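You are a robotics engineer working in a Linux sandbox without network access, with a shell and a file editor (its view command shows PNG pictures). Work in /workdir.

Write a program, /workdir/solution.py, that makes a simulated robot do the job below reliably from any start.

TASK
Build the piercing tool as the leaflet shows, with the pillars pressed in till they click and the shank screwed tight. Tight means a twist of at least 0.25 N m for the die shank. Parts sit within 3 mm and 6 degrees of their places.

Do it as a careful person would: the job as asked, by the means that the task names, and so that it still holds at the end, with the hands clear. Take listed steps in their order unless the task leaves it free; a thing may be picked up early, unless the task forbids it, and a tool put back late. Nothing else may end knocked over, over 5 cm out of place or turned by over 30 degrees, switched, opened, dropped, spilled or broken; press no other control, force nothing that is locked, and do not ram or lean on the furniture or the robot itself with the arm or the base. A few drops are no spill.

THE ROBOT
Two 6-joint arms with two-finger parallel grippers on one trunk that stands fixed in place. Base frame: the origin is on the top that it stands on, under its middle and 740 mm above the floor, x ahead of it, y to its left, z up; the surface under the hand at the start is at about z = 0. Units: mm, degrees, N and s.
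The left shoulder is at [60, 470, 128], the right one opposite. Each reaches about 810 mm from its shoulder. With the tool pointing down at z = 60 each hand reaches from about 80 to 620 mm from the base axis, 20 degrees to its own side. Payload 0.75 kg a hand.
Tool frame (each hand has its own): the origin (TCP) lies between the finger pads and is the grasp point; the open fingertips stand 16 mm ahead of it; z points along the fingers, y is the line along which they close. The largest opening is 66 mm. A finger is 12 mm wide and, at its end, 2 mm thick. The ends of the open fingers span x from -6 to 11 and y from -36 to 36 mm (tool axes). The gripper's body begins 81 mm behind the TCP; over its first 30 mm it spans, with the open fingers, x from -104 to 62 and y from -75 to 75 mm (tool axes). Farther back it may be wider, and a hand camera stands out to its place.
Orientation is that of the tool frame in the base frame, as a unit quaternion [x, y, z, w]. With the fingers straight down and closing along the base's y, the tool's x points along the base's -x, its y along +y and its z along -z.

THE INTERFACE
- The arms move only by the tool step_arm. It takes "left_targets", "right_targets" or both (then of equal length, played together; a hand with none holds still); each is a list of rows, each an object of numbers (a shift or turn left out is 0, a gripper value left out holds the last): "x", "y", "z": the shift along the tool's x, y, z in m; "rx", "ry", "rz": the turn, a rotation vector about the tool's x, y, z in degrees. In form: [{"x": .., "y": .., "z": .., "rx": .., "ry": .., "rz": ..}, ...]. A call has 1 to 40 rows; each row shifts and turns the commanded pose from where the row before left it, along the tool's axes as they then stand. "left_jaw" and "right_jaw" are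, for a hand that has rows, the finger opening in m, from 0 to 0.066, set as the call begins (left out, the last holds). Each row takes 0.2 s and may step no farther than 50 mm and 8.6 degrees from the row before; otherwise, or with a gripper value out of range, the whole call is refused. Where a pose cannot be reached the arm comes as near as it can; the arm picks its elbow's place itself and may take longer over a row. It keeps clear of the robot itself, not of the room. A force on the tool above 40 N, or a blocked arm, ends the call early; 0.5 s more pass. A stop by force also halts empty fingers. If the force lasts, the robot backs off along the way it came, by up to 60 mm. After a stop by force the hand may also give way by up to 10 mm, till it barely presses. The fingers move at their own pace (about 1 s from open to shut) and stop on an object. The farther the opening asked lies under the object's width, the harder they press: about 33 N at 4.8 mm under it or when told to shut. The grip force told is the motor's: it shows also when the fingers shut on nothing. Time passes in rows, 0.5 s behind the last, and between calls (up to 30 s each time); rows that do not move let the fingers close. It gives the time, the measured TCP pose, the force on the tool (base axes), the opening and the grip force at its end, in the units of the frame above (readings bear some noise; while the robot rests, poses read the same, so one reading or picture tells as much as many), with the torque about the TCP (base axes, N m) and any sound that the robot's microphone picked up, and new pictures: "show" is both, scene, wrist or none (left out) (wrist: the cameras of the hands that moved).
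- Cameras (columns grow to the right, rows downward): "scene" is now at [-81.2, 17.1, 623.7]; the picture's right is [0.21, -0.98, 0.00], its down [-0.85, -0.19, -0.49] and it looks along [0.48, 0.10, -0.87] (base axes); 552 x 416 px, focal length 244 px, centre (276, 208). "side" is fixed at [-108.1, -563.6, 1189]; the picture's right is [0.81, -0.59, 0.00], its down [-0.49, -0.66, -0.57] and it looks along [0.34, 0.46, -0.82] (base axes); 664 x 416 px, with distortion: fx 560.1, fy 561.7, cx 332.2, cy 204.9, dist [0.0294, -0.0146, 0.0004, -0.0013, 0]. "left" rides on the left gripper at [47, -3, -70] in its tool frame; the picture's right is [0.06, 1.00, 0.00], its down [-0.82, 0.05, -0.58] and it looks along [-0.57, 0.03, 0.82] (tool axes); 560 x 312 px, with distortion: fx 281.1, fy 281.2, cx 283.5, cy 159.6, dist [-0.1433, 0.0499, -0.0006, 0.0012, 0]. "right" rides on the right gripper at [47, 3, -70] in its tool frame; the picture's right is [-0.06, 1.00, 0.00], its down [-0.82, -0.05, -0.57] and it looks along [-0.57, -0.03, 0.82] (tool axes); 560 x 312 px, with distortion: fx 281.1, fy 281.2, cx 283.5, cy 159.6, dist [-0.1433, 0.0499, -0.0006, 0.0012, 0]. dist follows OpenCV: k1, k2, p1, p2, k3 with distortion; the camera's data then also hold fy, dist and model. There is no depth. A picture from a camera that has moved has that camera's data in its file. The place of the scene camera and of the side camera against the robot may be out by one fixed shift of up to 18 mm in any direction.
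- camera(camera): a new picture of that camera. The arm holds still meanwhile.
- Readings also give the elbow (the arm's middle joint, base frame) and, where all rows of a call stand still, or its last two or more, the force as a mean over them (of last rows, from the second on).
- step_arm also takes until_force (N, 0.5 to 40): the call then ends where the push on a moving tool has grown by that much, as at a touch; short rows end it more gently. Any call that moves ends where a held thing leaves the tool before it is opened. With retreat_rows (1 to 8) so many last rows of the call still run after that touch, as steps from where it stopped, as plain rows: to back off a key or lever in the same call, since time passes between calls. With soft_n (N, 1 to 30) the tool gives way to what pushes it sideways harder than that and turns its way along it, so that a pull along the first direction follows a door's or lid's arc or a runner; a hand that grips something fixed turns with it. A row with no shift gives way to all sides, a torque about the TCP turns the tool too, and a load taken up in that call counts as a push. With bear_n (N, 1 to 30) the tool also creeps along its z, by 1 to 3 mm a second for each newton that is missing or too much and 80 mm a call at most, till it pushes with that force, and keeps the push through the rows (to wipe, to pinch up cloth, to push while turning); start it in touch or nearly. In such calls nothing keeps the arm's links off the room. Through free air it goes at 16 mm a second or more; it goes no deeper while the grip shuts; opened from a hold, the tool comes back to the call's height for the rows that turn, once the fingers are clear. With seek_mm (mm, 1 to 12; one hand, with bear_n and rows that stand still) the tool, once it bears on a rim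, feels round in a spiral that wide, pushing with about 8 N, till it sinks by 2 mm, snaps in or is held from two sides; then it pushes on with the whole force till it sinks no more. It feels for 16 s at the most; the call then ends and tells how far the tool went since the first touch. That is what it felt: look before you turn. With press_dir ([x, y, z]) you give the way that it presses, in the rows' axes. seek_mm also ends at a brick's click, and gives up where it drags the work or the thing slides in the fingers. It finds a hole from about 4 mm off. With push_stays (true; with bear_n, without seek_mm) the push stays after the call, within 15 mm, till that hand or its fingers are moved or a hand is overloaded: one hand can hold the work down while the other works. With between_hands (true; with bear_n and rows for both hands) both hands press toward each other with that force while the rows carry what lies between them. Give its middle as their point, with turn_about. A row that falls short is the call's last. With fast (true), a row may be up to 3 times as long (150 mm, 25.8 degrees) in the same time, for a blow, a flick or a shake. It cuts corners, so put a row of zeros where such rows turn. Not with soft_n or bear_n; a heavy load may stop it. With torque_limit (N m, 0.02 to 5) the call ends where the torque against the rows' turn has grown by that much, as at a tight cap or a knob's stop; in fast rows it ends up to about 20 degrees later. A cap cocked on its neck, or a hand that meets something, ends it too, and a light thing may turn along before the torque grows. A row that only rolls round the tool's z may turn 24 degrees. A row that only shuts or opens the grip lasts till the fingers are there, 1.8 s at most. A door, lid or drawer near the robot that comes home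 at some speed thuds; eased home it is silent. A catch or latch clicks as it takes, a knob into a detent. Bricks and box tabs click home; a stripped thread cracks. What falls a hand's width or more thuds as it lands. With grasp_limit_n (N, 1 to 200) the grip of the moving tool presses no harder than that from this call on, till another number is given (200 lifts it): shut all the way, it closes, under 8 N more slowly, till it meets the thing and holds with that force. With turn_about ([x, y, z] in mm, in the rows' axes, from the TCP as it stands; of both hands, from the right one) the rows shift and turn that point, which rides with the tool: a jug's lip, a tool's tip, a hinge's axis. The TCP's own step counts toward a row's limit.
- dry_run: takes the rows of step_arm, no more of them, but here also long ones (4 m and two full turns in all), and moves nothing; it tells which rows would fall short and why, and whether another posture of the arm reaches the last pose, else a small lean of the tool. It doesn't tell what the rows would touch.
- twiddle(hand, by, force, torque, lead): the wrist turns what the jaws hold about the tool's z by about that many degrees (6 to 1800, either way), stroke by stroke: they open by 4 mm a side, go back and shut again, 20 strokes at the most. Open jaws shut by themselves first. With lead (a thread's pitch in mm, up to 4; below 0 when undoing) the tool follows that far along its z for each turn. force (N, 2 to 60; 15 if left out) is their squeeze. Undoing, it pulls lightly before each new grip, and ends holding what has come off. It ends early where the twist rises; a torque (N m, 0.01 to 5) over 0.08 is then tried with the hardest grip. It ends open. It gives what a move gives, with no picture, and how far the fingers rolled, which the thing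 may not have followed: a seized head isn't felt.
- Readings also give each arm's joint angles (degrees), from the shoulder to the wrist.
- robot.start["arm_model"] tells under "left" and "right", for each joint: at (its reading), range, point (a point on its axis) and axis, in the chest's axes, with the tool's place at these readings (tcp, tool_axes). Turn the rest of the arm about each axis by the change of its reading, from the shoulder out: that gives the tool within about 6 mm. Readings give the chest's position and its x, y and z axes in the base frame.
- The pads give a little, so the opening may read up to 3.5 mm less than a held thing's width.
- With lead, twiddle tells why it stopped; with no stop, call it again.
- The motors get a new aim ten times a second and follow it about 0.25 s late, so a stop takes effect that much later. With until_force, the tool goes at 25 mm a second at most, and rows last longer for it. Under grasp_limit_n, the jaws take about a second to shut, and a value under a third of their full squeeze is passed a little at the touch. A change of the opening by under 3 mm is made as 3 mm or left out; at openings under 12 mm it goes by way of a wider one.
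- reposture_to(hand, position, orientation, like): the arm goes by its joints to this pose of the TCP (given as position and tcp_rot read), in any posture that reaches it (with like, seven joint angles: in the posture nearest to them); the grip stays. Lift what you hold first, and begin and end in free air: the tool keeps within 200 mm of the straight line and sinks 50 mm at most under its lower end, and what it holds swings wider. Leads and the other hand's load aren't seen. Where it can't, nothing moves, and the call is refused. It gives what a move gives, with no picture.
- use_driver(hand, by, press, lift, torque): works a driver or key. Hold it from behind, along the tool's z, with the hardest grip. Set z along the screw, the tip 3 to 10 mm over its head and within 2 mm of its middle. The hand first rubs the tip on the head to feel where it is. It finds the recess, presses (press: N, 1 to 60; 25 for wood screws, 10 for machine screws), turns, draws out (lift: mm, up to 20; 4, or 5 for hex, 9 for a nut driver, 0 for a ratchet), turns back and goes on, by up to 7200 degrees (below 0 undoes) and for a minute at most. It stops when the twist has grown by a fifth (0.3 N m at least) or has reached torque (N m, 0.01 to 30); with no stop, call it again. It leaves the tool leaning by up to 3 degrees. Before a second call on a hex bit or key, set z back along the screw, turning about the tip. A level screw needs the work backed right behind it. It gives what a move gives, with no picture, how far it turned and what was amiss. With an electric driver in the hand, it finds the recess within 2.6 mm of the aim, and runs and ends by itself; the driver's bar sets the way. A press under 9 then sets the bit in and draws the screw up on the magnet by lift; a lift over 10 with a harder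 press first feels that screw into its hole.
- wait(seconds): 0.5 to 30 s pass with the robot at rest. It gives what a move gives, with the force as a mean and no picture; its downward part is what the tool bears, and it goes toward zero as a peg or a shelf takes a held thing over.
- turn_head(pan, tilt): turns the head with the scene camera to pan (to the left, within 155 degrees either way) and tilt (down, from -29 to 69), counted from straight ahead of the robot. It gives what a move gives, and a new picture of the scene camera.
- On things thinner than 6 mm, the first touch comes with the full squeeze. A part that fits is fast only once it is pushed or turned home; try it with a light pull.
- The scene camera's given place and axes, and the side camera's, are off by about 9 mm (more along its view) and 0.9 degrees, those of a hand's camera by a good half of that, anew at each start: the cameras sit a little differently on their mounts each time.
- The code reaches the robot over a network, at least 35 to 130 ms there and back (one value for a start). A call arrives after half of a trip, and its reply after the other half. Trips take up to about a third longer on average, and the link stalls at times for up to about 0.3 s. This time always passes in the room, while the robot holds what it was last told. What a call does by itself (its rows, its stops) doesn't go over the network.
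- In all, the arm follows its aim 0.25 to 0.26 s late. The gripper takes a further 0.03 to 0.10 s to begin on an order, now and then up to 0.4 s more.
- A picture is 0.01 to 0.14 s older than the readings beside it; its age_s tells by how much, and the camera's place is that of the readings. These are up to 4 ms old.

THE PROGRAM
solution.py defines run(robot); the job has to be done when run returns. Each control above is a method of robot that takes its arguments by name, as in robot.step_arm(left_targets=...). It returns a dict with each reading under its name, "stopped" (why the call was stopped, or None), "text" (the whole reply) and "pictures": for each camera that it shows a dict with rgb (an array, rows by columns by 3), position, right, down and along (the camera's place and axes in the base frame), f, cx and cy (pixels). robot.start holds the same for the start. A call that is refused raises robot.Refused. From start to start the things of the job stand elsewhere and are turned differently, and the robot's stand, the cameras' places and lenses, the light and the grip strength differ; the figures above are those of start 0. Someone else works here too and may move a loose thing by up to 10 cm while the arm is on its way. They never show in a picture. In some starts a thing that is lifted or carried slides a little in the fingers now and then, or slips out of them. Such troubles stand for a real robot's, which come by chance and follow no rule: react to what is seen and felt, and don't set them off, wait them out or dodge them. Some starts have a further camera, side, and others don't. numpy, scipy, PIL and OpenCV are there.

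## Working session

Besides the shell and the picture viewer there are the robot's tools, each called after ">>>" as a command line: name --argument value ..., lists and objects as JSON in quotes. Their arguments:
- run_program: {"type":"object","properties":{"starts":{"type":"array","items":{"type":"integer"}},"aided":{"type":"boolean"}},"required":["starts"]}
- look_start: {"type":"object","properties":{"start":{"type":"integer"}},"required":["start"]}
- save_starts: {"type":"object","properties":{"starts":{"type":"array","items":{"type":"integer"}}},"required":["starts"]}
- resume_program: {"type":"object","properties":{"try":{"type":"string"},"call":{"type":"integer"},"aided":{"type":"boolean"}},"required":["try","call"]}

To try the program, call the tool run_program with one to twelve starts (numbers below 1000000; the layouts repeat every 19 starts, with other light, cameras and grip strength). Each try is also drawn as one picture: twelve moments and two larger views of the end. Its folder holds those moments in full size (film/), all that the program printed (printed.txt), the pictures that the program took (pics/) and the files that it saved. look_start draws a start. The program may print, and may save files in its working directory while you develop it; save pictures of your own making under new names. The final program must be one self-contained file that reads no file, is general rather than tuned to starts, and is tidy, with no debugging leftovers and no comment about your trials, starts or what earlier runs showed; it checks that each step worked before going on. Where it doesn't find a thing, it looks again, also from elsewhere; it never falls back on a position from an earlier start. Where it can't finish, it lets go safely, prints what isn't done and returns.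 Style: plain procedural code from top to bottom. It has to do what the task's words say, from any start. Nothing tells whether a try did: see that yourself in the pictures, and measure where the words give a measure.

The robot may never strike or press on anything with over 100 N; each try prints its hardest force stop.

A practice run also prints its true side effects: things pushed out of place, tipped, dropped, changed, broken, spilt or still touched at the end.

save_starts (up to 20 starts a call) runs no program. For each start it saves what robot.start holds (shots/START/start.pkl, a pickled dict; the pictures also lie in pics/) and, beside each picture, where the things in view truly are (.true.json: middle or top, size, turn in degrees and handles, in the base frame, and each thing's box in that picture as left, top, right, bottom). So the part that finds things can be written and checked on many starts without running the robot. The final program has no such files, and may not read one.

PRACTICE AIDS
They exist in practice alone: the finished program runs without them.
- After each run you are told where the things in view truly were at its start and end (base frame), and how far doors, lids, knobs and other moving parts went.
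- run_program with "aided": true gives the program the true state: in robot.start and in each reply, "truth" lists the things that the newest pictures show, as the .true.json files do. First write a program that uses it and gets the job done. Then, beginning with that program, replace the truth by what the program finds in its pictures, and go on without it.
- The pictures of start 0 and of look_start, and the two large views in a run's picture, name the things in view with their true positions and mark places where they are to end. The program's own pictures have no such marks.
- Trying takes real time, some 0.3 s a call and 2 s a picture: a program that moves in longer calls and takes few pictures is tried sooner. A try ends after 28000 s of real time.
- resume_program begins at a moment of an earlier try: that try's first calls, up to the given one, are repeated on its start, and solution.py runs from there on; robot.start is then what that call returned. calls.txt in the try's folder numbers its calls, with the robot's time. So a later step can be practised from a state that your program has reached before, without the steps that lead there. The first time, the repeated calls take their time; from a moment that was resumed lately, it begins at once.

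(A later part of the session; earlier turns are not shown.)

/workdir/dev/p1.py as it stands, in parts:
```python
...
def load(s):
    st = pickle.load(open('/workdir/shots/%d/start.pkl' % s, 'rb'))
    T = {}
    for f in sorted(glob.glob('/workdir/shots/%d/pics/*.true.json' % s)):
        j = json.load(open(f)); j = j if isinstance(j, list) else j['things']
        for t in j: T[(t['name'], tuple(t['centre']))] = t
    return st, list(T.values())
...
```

```bash
cd /workdir/runs/036_start195 && ls && cat printed.txt | head -40 && sed -n 338,358p calls.txt | cut -c1-420
```

```text
calls.txt
film
film.png
pics
printed.txt
solution.py
The piercing tool is built.
338 734.5 s step_arm
339 736.2 s step_arm
340 737.9 s step_arm
341 739.5 s step_arm
342 741.1 s step_arm
343 742.6 s step_arm
344 744.2 s step_arm
345 745.8 s step_arm
346 747.4 s step_arm
347 749.0 s step_arm
348 750.4 s step_arm
349 751.2 s reposture_to
350 752.2 s step_arm
351 754.0 s step_arm
352 757.8 s step_arm
353 758.6 s step_arm
354 764.9 s step_arm
355 765.6 s step_arm
356 771.1 s step_arm
357 771.9 s step_arm
358 774.1 s step_arm
```

```bash
cd /workdir/runs && for d in 036_start*; do echo "== $d"; cat $d/printed.txt | cut -c1-200 | tail -8; done
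```

```text
== 036_start195
The piercing tool is built.
== 036_start196
The piercing tool is built.
== 036_start197
The piercing tool is built.
== 036_start198
The piercing tool is built.
== 036_start199
The piercing tool is built.
== 036_start200
The piercing tool is built.
== 036_start201
While fitting a block: the block does not show where it was.
The piercing tool is built.
== 036_start202
While fitting a block: the block does not show where it was.
The piercing tool is built.
== 036_start203
The piercing tool is built.
== 036_start204
While fitting a bush: the bush does not show where it was.
The piercing tool is built.
== 036_start205
The piercing tool is built.
== 036_start206
While fitting a block: the block does not show where it was.
The piercing tool is built.
```

```bash
cd /workdir/runs/036_start195 && ls film && ls pics | grep png | tr '\n' ' ' | cut -c1-3000; echo; grep -n "reposture_to" /workdir/solution.py; grep -n reposture calls.txt
```

```text
00_0s.png
01_51s.png
02_114s.png
03_186s.png
04_293s.png
05_455s.png
06_629s.png
07_874s.png
08_1077s.png
09_1333s.png
10_1562s.png
11_1854s.png
000_left.png 000_right.png 000_scene.png 000_side.png 008_left.png 010_left.png 013_left.png 016_left.png 018_left.png 021_left.png 024_left.png 026_left.png 031_right.png 033_right.png 036_right.png 039_right.png 041_right.png 044_right.png 047_right.png 049_right.png 053_right.png 055_right.png 057_right.png 065_right.png 068_right.png 070_right.png 076_right.png 083_right.png 086_right.png 088_right.png 091_right.png 093_right.png 099_right.png 101_right.png 104_right.png 115_right.png 116_right.png 122_right.png 124_right.png 128_left.png 130_left.png 133_left.png 137_left.png 140_left.png 142_left.png 149_left.png 159_left.png 161_left.png 164_left.png 166_left.png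 168_left.png 174_left.png 177_left.png 179_left.png 188_left.png 193_left.png 197_left.png 198_left.png 203_left.png 206_left.png 208_left.png 212_left.png 217_left.png 219_left.png 221_left.png 237_left.png 239_left.png 242_right.png 245_right.png 247_right.png 252_right.png 254_right.png 256_right.png 264_right.png 268_right.png 269_right.png 273_right.png 278_right.png 280_right.png 282_right.png 298_right.png 300_right.png 304_left.png 306_left.png 308_left.png 312_left.png 316_left.png 318_left.png 323_left.png 330_left.png 333_left.png 336_right.png 338_right.png 340_right.png 346_right.png 349_right.png 351_right.png 357_right.png 364_right.png 366_right.png 369_right.png 378_right.png 380_right.png 382_right.png 400_right.png 402_right.png 404_right.png 406_right.png 408_right.png 415_right.png 417_right.png 419_right.png 425_right.png 431_right.png 434_right.png 437_left.png 448_left.png 450_left.png 453_left.png 455_left.png 457_left.png 462_left.png 464_left.png 466_left.png 471_left.png 483_left.png 487_left.png 489_left.png 491_left.png 493_left.png 495_left.png 499_left.png 501_left.png 511_left.png 514_right.png 516_right.png 518_right.png 524_right.png 526_right.png 528_right.png 536_right.png 548_right.png 552_right.png 554_right.png 556_right.png 558_right.png 561_right.png 565_right.png 567_right.png 569_right.png 575_right.png 582_right.png 586_right.png 588_right.png 591_right.png 593_right.png 595_right.png 599_right.png 601_right.png 603_right.png 610_right.png 618_right.png 622_right.png 624_right.png 627_right.png 629_right.png 631_right.png 637_right.png 639_right.png 641_right.png 664_right.png 666_right.png 668_right.png 670_right.png 672_right.png 676_right.png 678_right.png 680_right.png 687_right.png 695_right.png 698_right.png 701_left.png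 703_left.png 705_left.png 709_left.png 711_left.png 713_left.png 718_left.png 728_left.png 730_left.png 733_left.png 735_left.png 737_left.png 741_left.png 743_left.png 745_left.png 751_left.png 755_left.png 757_left.png 760_right.png 762_right.png 764_right.png 774_right.png 777_right.png 784_right.png 787_right.png 795_right.png 799_right.png 806_right.png 809_right.png 815_right.png 818_right.png 824_right.png 828_right.png 846_right.png 849_right.png 892_right.png 895_right.png 909_right.png 912_right.png 914_

804:    take_in(world.robot.reposture_to(
1:1 1.1 s reposture_to
2:2 2.1 s reposture_to
349:349 751.2 s reposture_to
777:777 1700.5 s reposture_to
794:794 1732.0 s reposture_to
803:803 1764.3 s reposture_to
809:809 1772.3 s reposture_to
816:816 1787.4 s reposture_to
822:822 1795.2 s reposture_to
838:838 1826.4 s reposture_to
```

View /workdir/runs/036_start195/film.png

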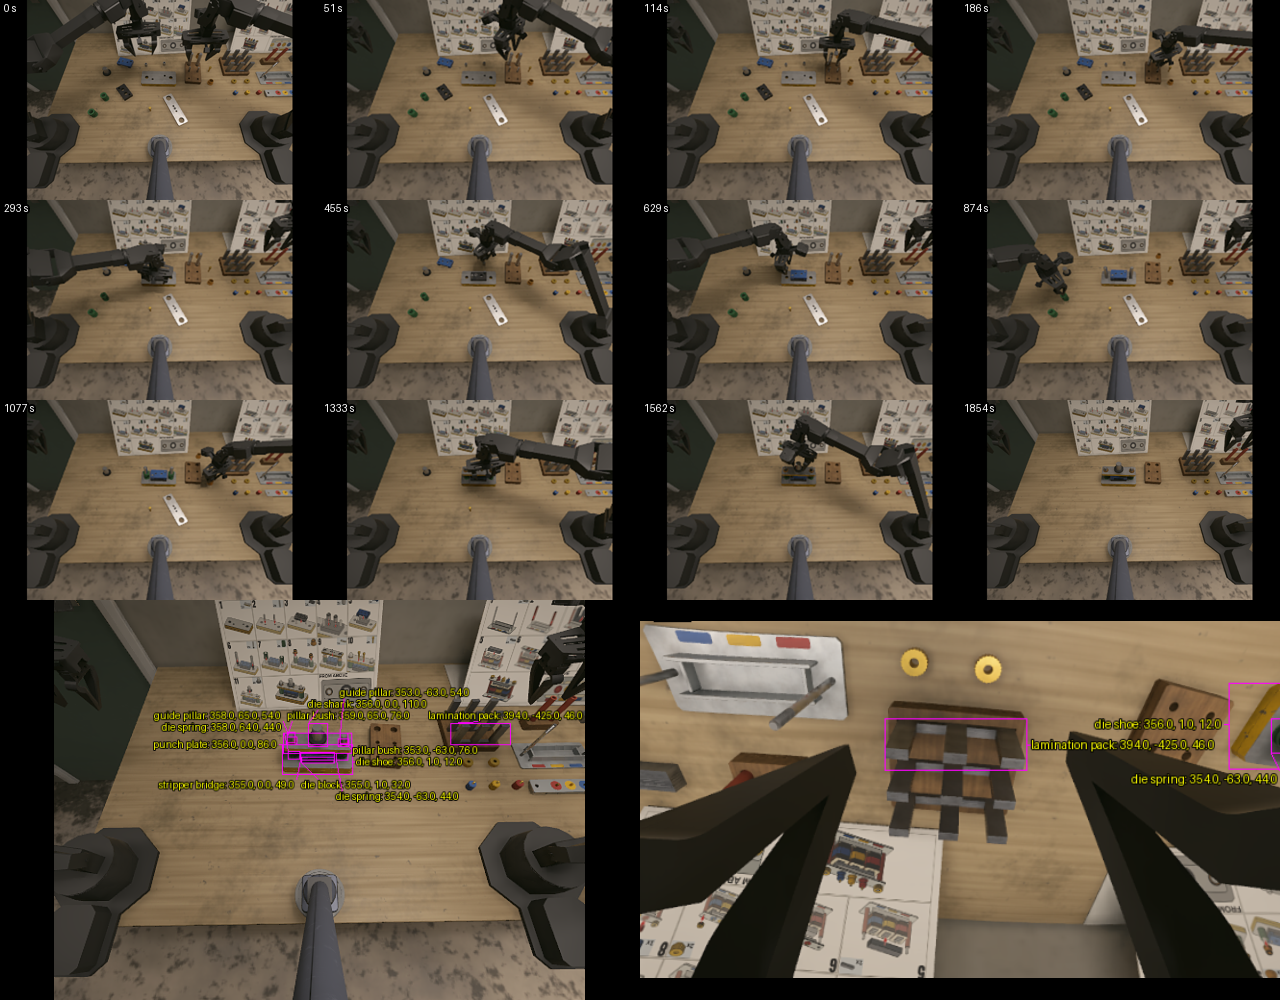

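```bash
cd /workdir/runs/036_start195/pics && python -c "
import cv2,numpy as np,json
ns=['340_right','346_right','349_right','351_right','357_right','364_right']
ims=[]
for n in ns:
    im=cv2.imread(n+'.png'); cv2.putText(im,n,(5,18),0,0.6,(0,255,255),2); ims.append(im)
    try: print(n,json.load(open(n+'.json')).get('position'))
    except Exception as e: print(e)
cv2.imwrite('/workdir/v/stop195.png',np.vstack([np.hstack(ims[i:i+2]) for i in (0,2,4)]))
"; sed -n 735,830p /workdir/solution.py
```

```text
340_right [419.0, -205.7, 143.0]
346_right [420.4, -204.2, 161.0]
349_right [341.3, -105.7, 167.0]
351_right [341.0, -106.0, 162.2]
357_right [340.9, -106.8, 146.9]
364_right [370.8, -177.4, 178.6]
        if wide:
            may_have_slipped(part, 7, wide.slide)
            part.fit, doubt = wide, doubt + slip_spread(part, 7, wide.slide)
        if is_good(part.fit):
            learn(slope, doubt, part.fit.step, part.fit.after)


def study(arm, view):
    forget_local_error(arm)
    match(arm, view, placed_parts())
    for part in placed_parts():
        if is_good(part.fit):
            part.misses = 0
        elif part.fit is not None and length(pose_of(part)[:3, 3] - hand_pose(arm)[:3, 3]) < 250:
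            part.misses += part.fit.share < 0.3


def is_good(fit):
    return fit is not None and fit.share > 0.42 and fit.surprise < 6


def look(arm):
    send(arm, [arm.aim], show='wrist')
    view = hand_view(arm, world.reply['pictures'][arm.name])
    study(arm, view)
    return view


# ---------------------------------------------------------------- moving an arm

ROW_KEYS = ('x', 'y', 'z', 'rx', 'ry', 'rz')
ROW_UNITS = np.repeat([1000, 1], 3)
ROW_GRAIN = np.repeat([0.1, 0.01], 3)   # the robot rounds each row to this


def compliance(angles):
    """How many degrees each joint gives for each newton on the TCP, by base axis."""
    places = forward(np.vstack([angles, angles + 0.01 * np.eye(6)]))[:, :3, 3]
    levers = np.degrees(places[1:] - places[0]) / 0.01 / 1000
    return np.degrees(levers / STIFFNESS[:, None])


def dead_band(arm, angles):
    """A joint rests while its aim leads it by `middle` plus or minus `half`."""
    middle = (arm.play[:, 0] - weights(angles) * [0, 1.3, 1.3, 0, 2.0, 0]
              + compliance(angles)[:, Z] * 9.81 * arm.load)
    half = (arm.play[:, 1] + [0.26, 0.3, 0.3, 0.12, 0.08, 0.3]
            + abs(weights(angles, arm.load)) * [0, 0.55, 0, 0, 0, 0])
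    return middle, np.maximum(half, 0.03)


def learn_dead_band(arm, miss, sides, way):
    """Corrects the dead band of each joint that slid by what it fell short of its goal."""
    drift = np.diag([0.015 + 0.1 * way, 0.004 + 0.01 * way]) ** 2
    for joint, scatter in enumerate([0.06, 0.09, 0.15, 0.18, 0.2, 0.2]):
        doubt = arm.play_doubt[joint] + drift
        if abs(sides[joint]) == 1:
            slope = np.array([1, sides[joint]])
            gain = doubt @ slope / (slope @ doubt @ slope + scatter ** 2)
            arm.play[joint] += gain * np.clip(miss[joint], -0.8, 0.8)
            doubt = doubt - np.outer(gain, slope @ doubt)
        arm.play_doubt[joint] = doubt


def take_aim(arm):
    """Gives the arm a known aim that holds it where it is."""
    arm.aim, arm.pushing = arm.angles + dead_band(arm, arm.angles)[0], 0
    arm.commanded = forward(arm.aim)
    pose = arm.shoulder @ arm.commanded
    take_in(world.robot.reposture_to(
        hand=arm.name, position=pose[:3, 3].tolist(), like=list(world.reply[arm.name + '_joint angles']),
        orientation=Rotation.from_matrix(pose[:3, :3]).as_quat().tolist()))


def send(arm, aims, jaw=None, **options):
    """Plays joint aims as rows, each making up for the rounding of the last. False if it stopped short."""
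    rows, last, commanded = [], arm.aim, arm.commanded
    for aim in aims:
        step = between(forward(last), forward(aim))
        count = int(max(length(step[:3]) / 42, length(step[3:]) / 7.8)) + 1
        for pose in forward(np.linspace(last, aim, count + 1)[1:]):
            row = np.round(between(commanded, pose) / ROW_GRAIN) * ROW_GRAIN
            rows.append(dict(zip(ROW_KEYS, (row / ROW_UNITS).tolist())))
            commanded = commanded @ twist(row)
        last = aim
    if jaw is not None:
        options[arm.name + '_jaw'] = float(np.clip(jaw, 0, 66)) / 1000
    for first in range(0, len(rows), 40):
        take_in(world.robot.step_arm(**{arm.name + '_targets': rows[first:first + 40]}, **options))
        if world.reply['stopped'] or any('out of reach' in key for key in world.reply):
            take_aim(arm)
            return False
    arm.aim, arm.commanded = last, commanded
    return True
```

View /workdir/v/stop195.png

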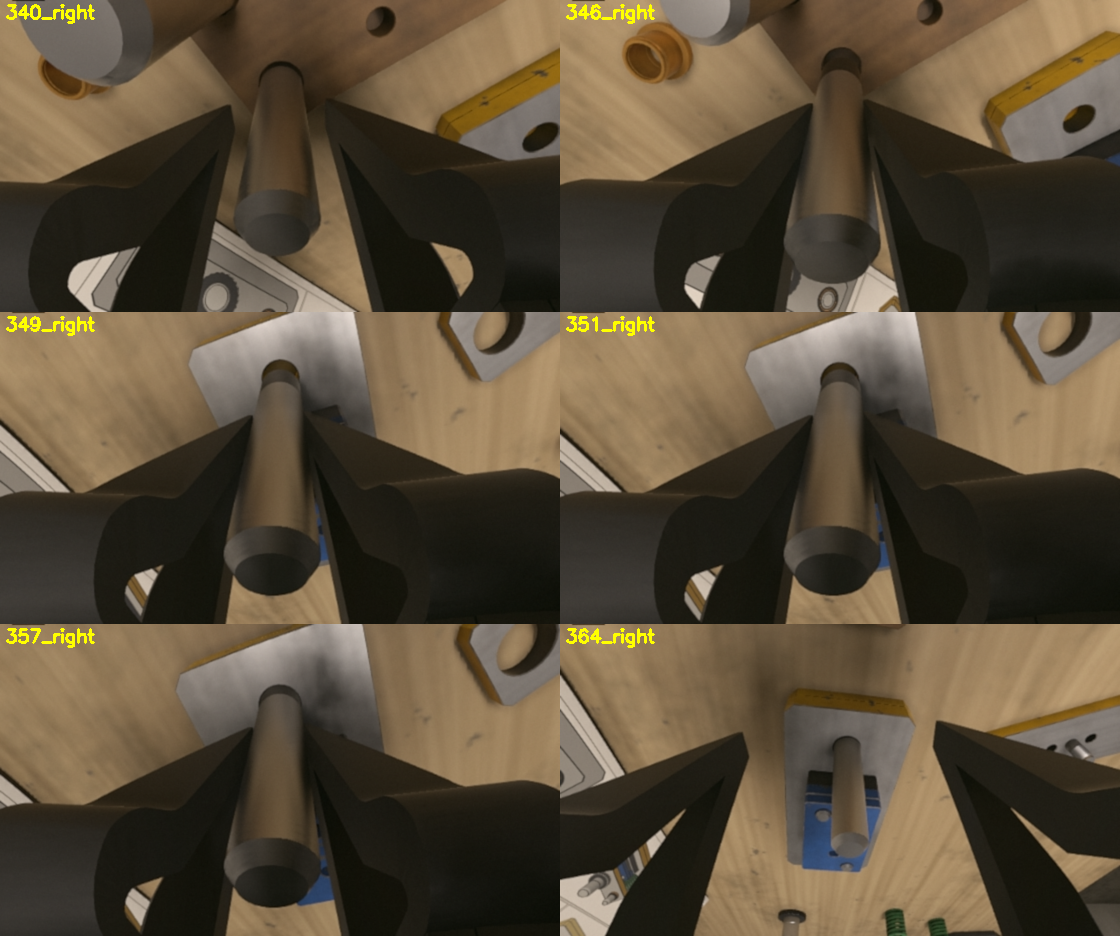

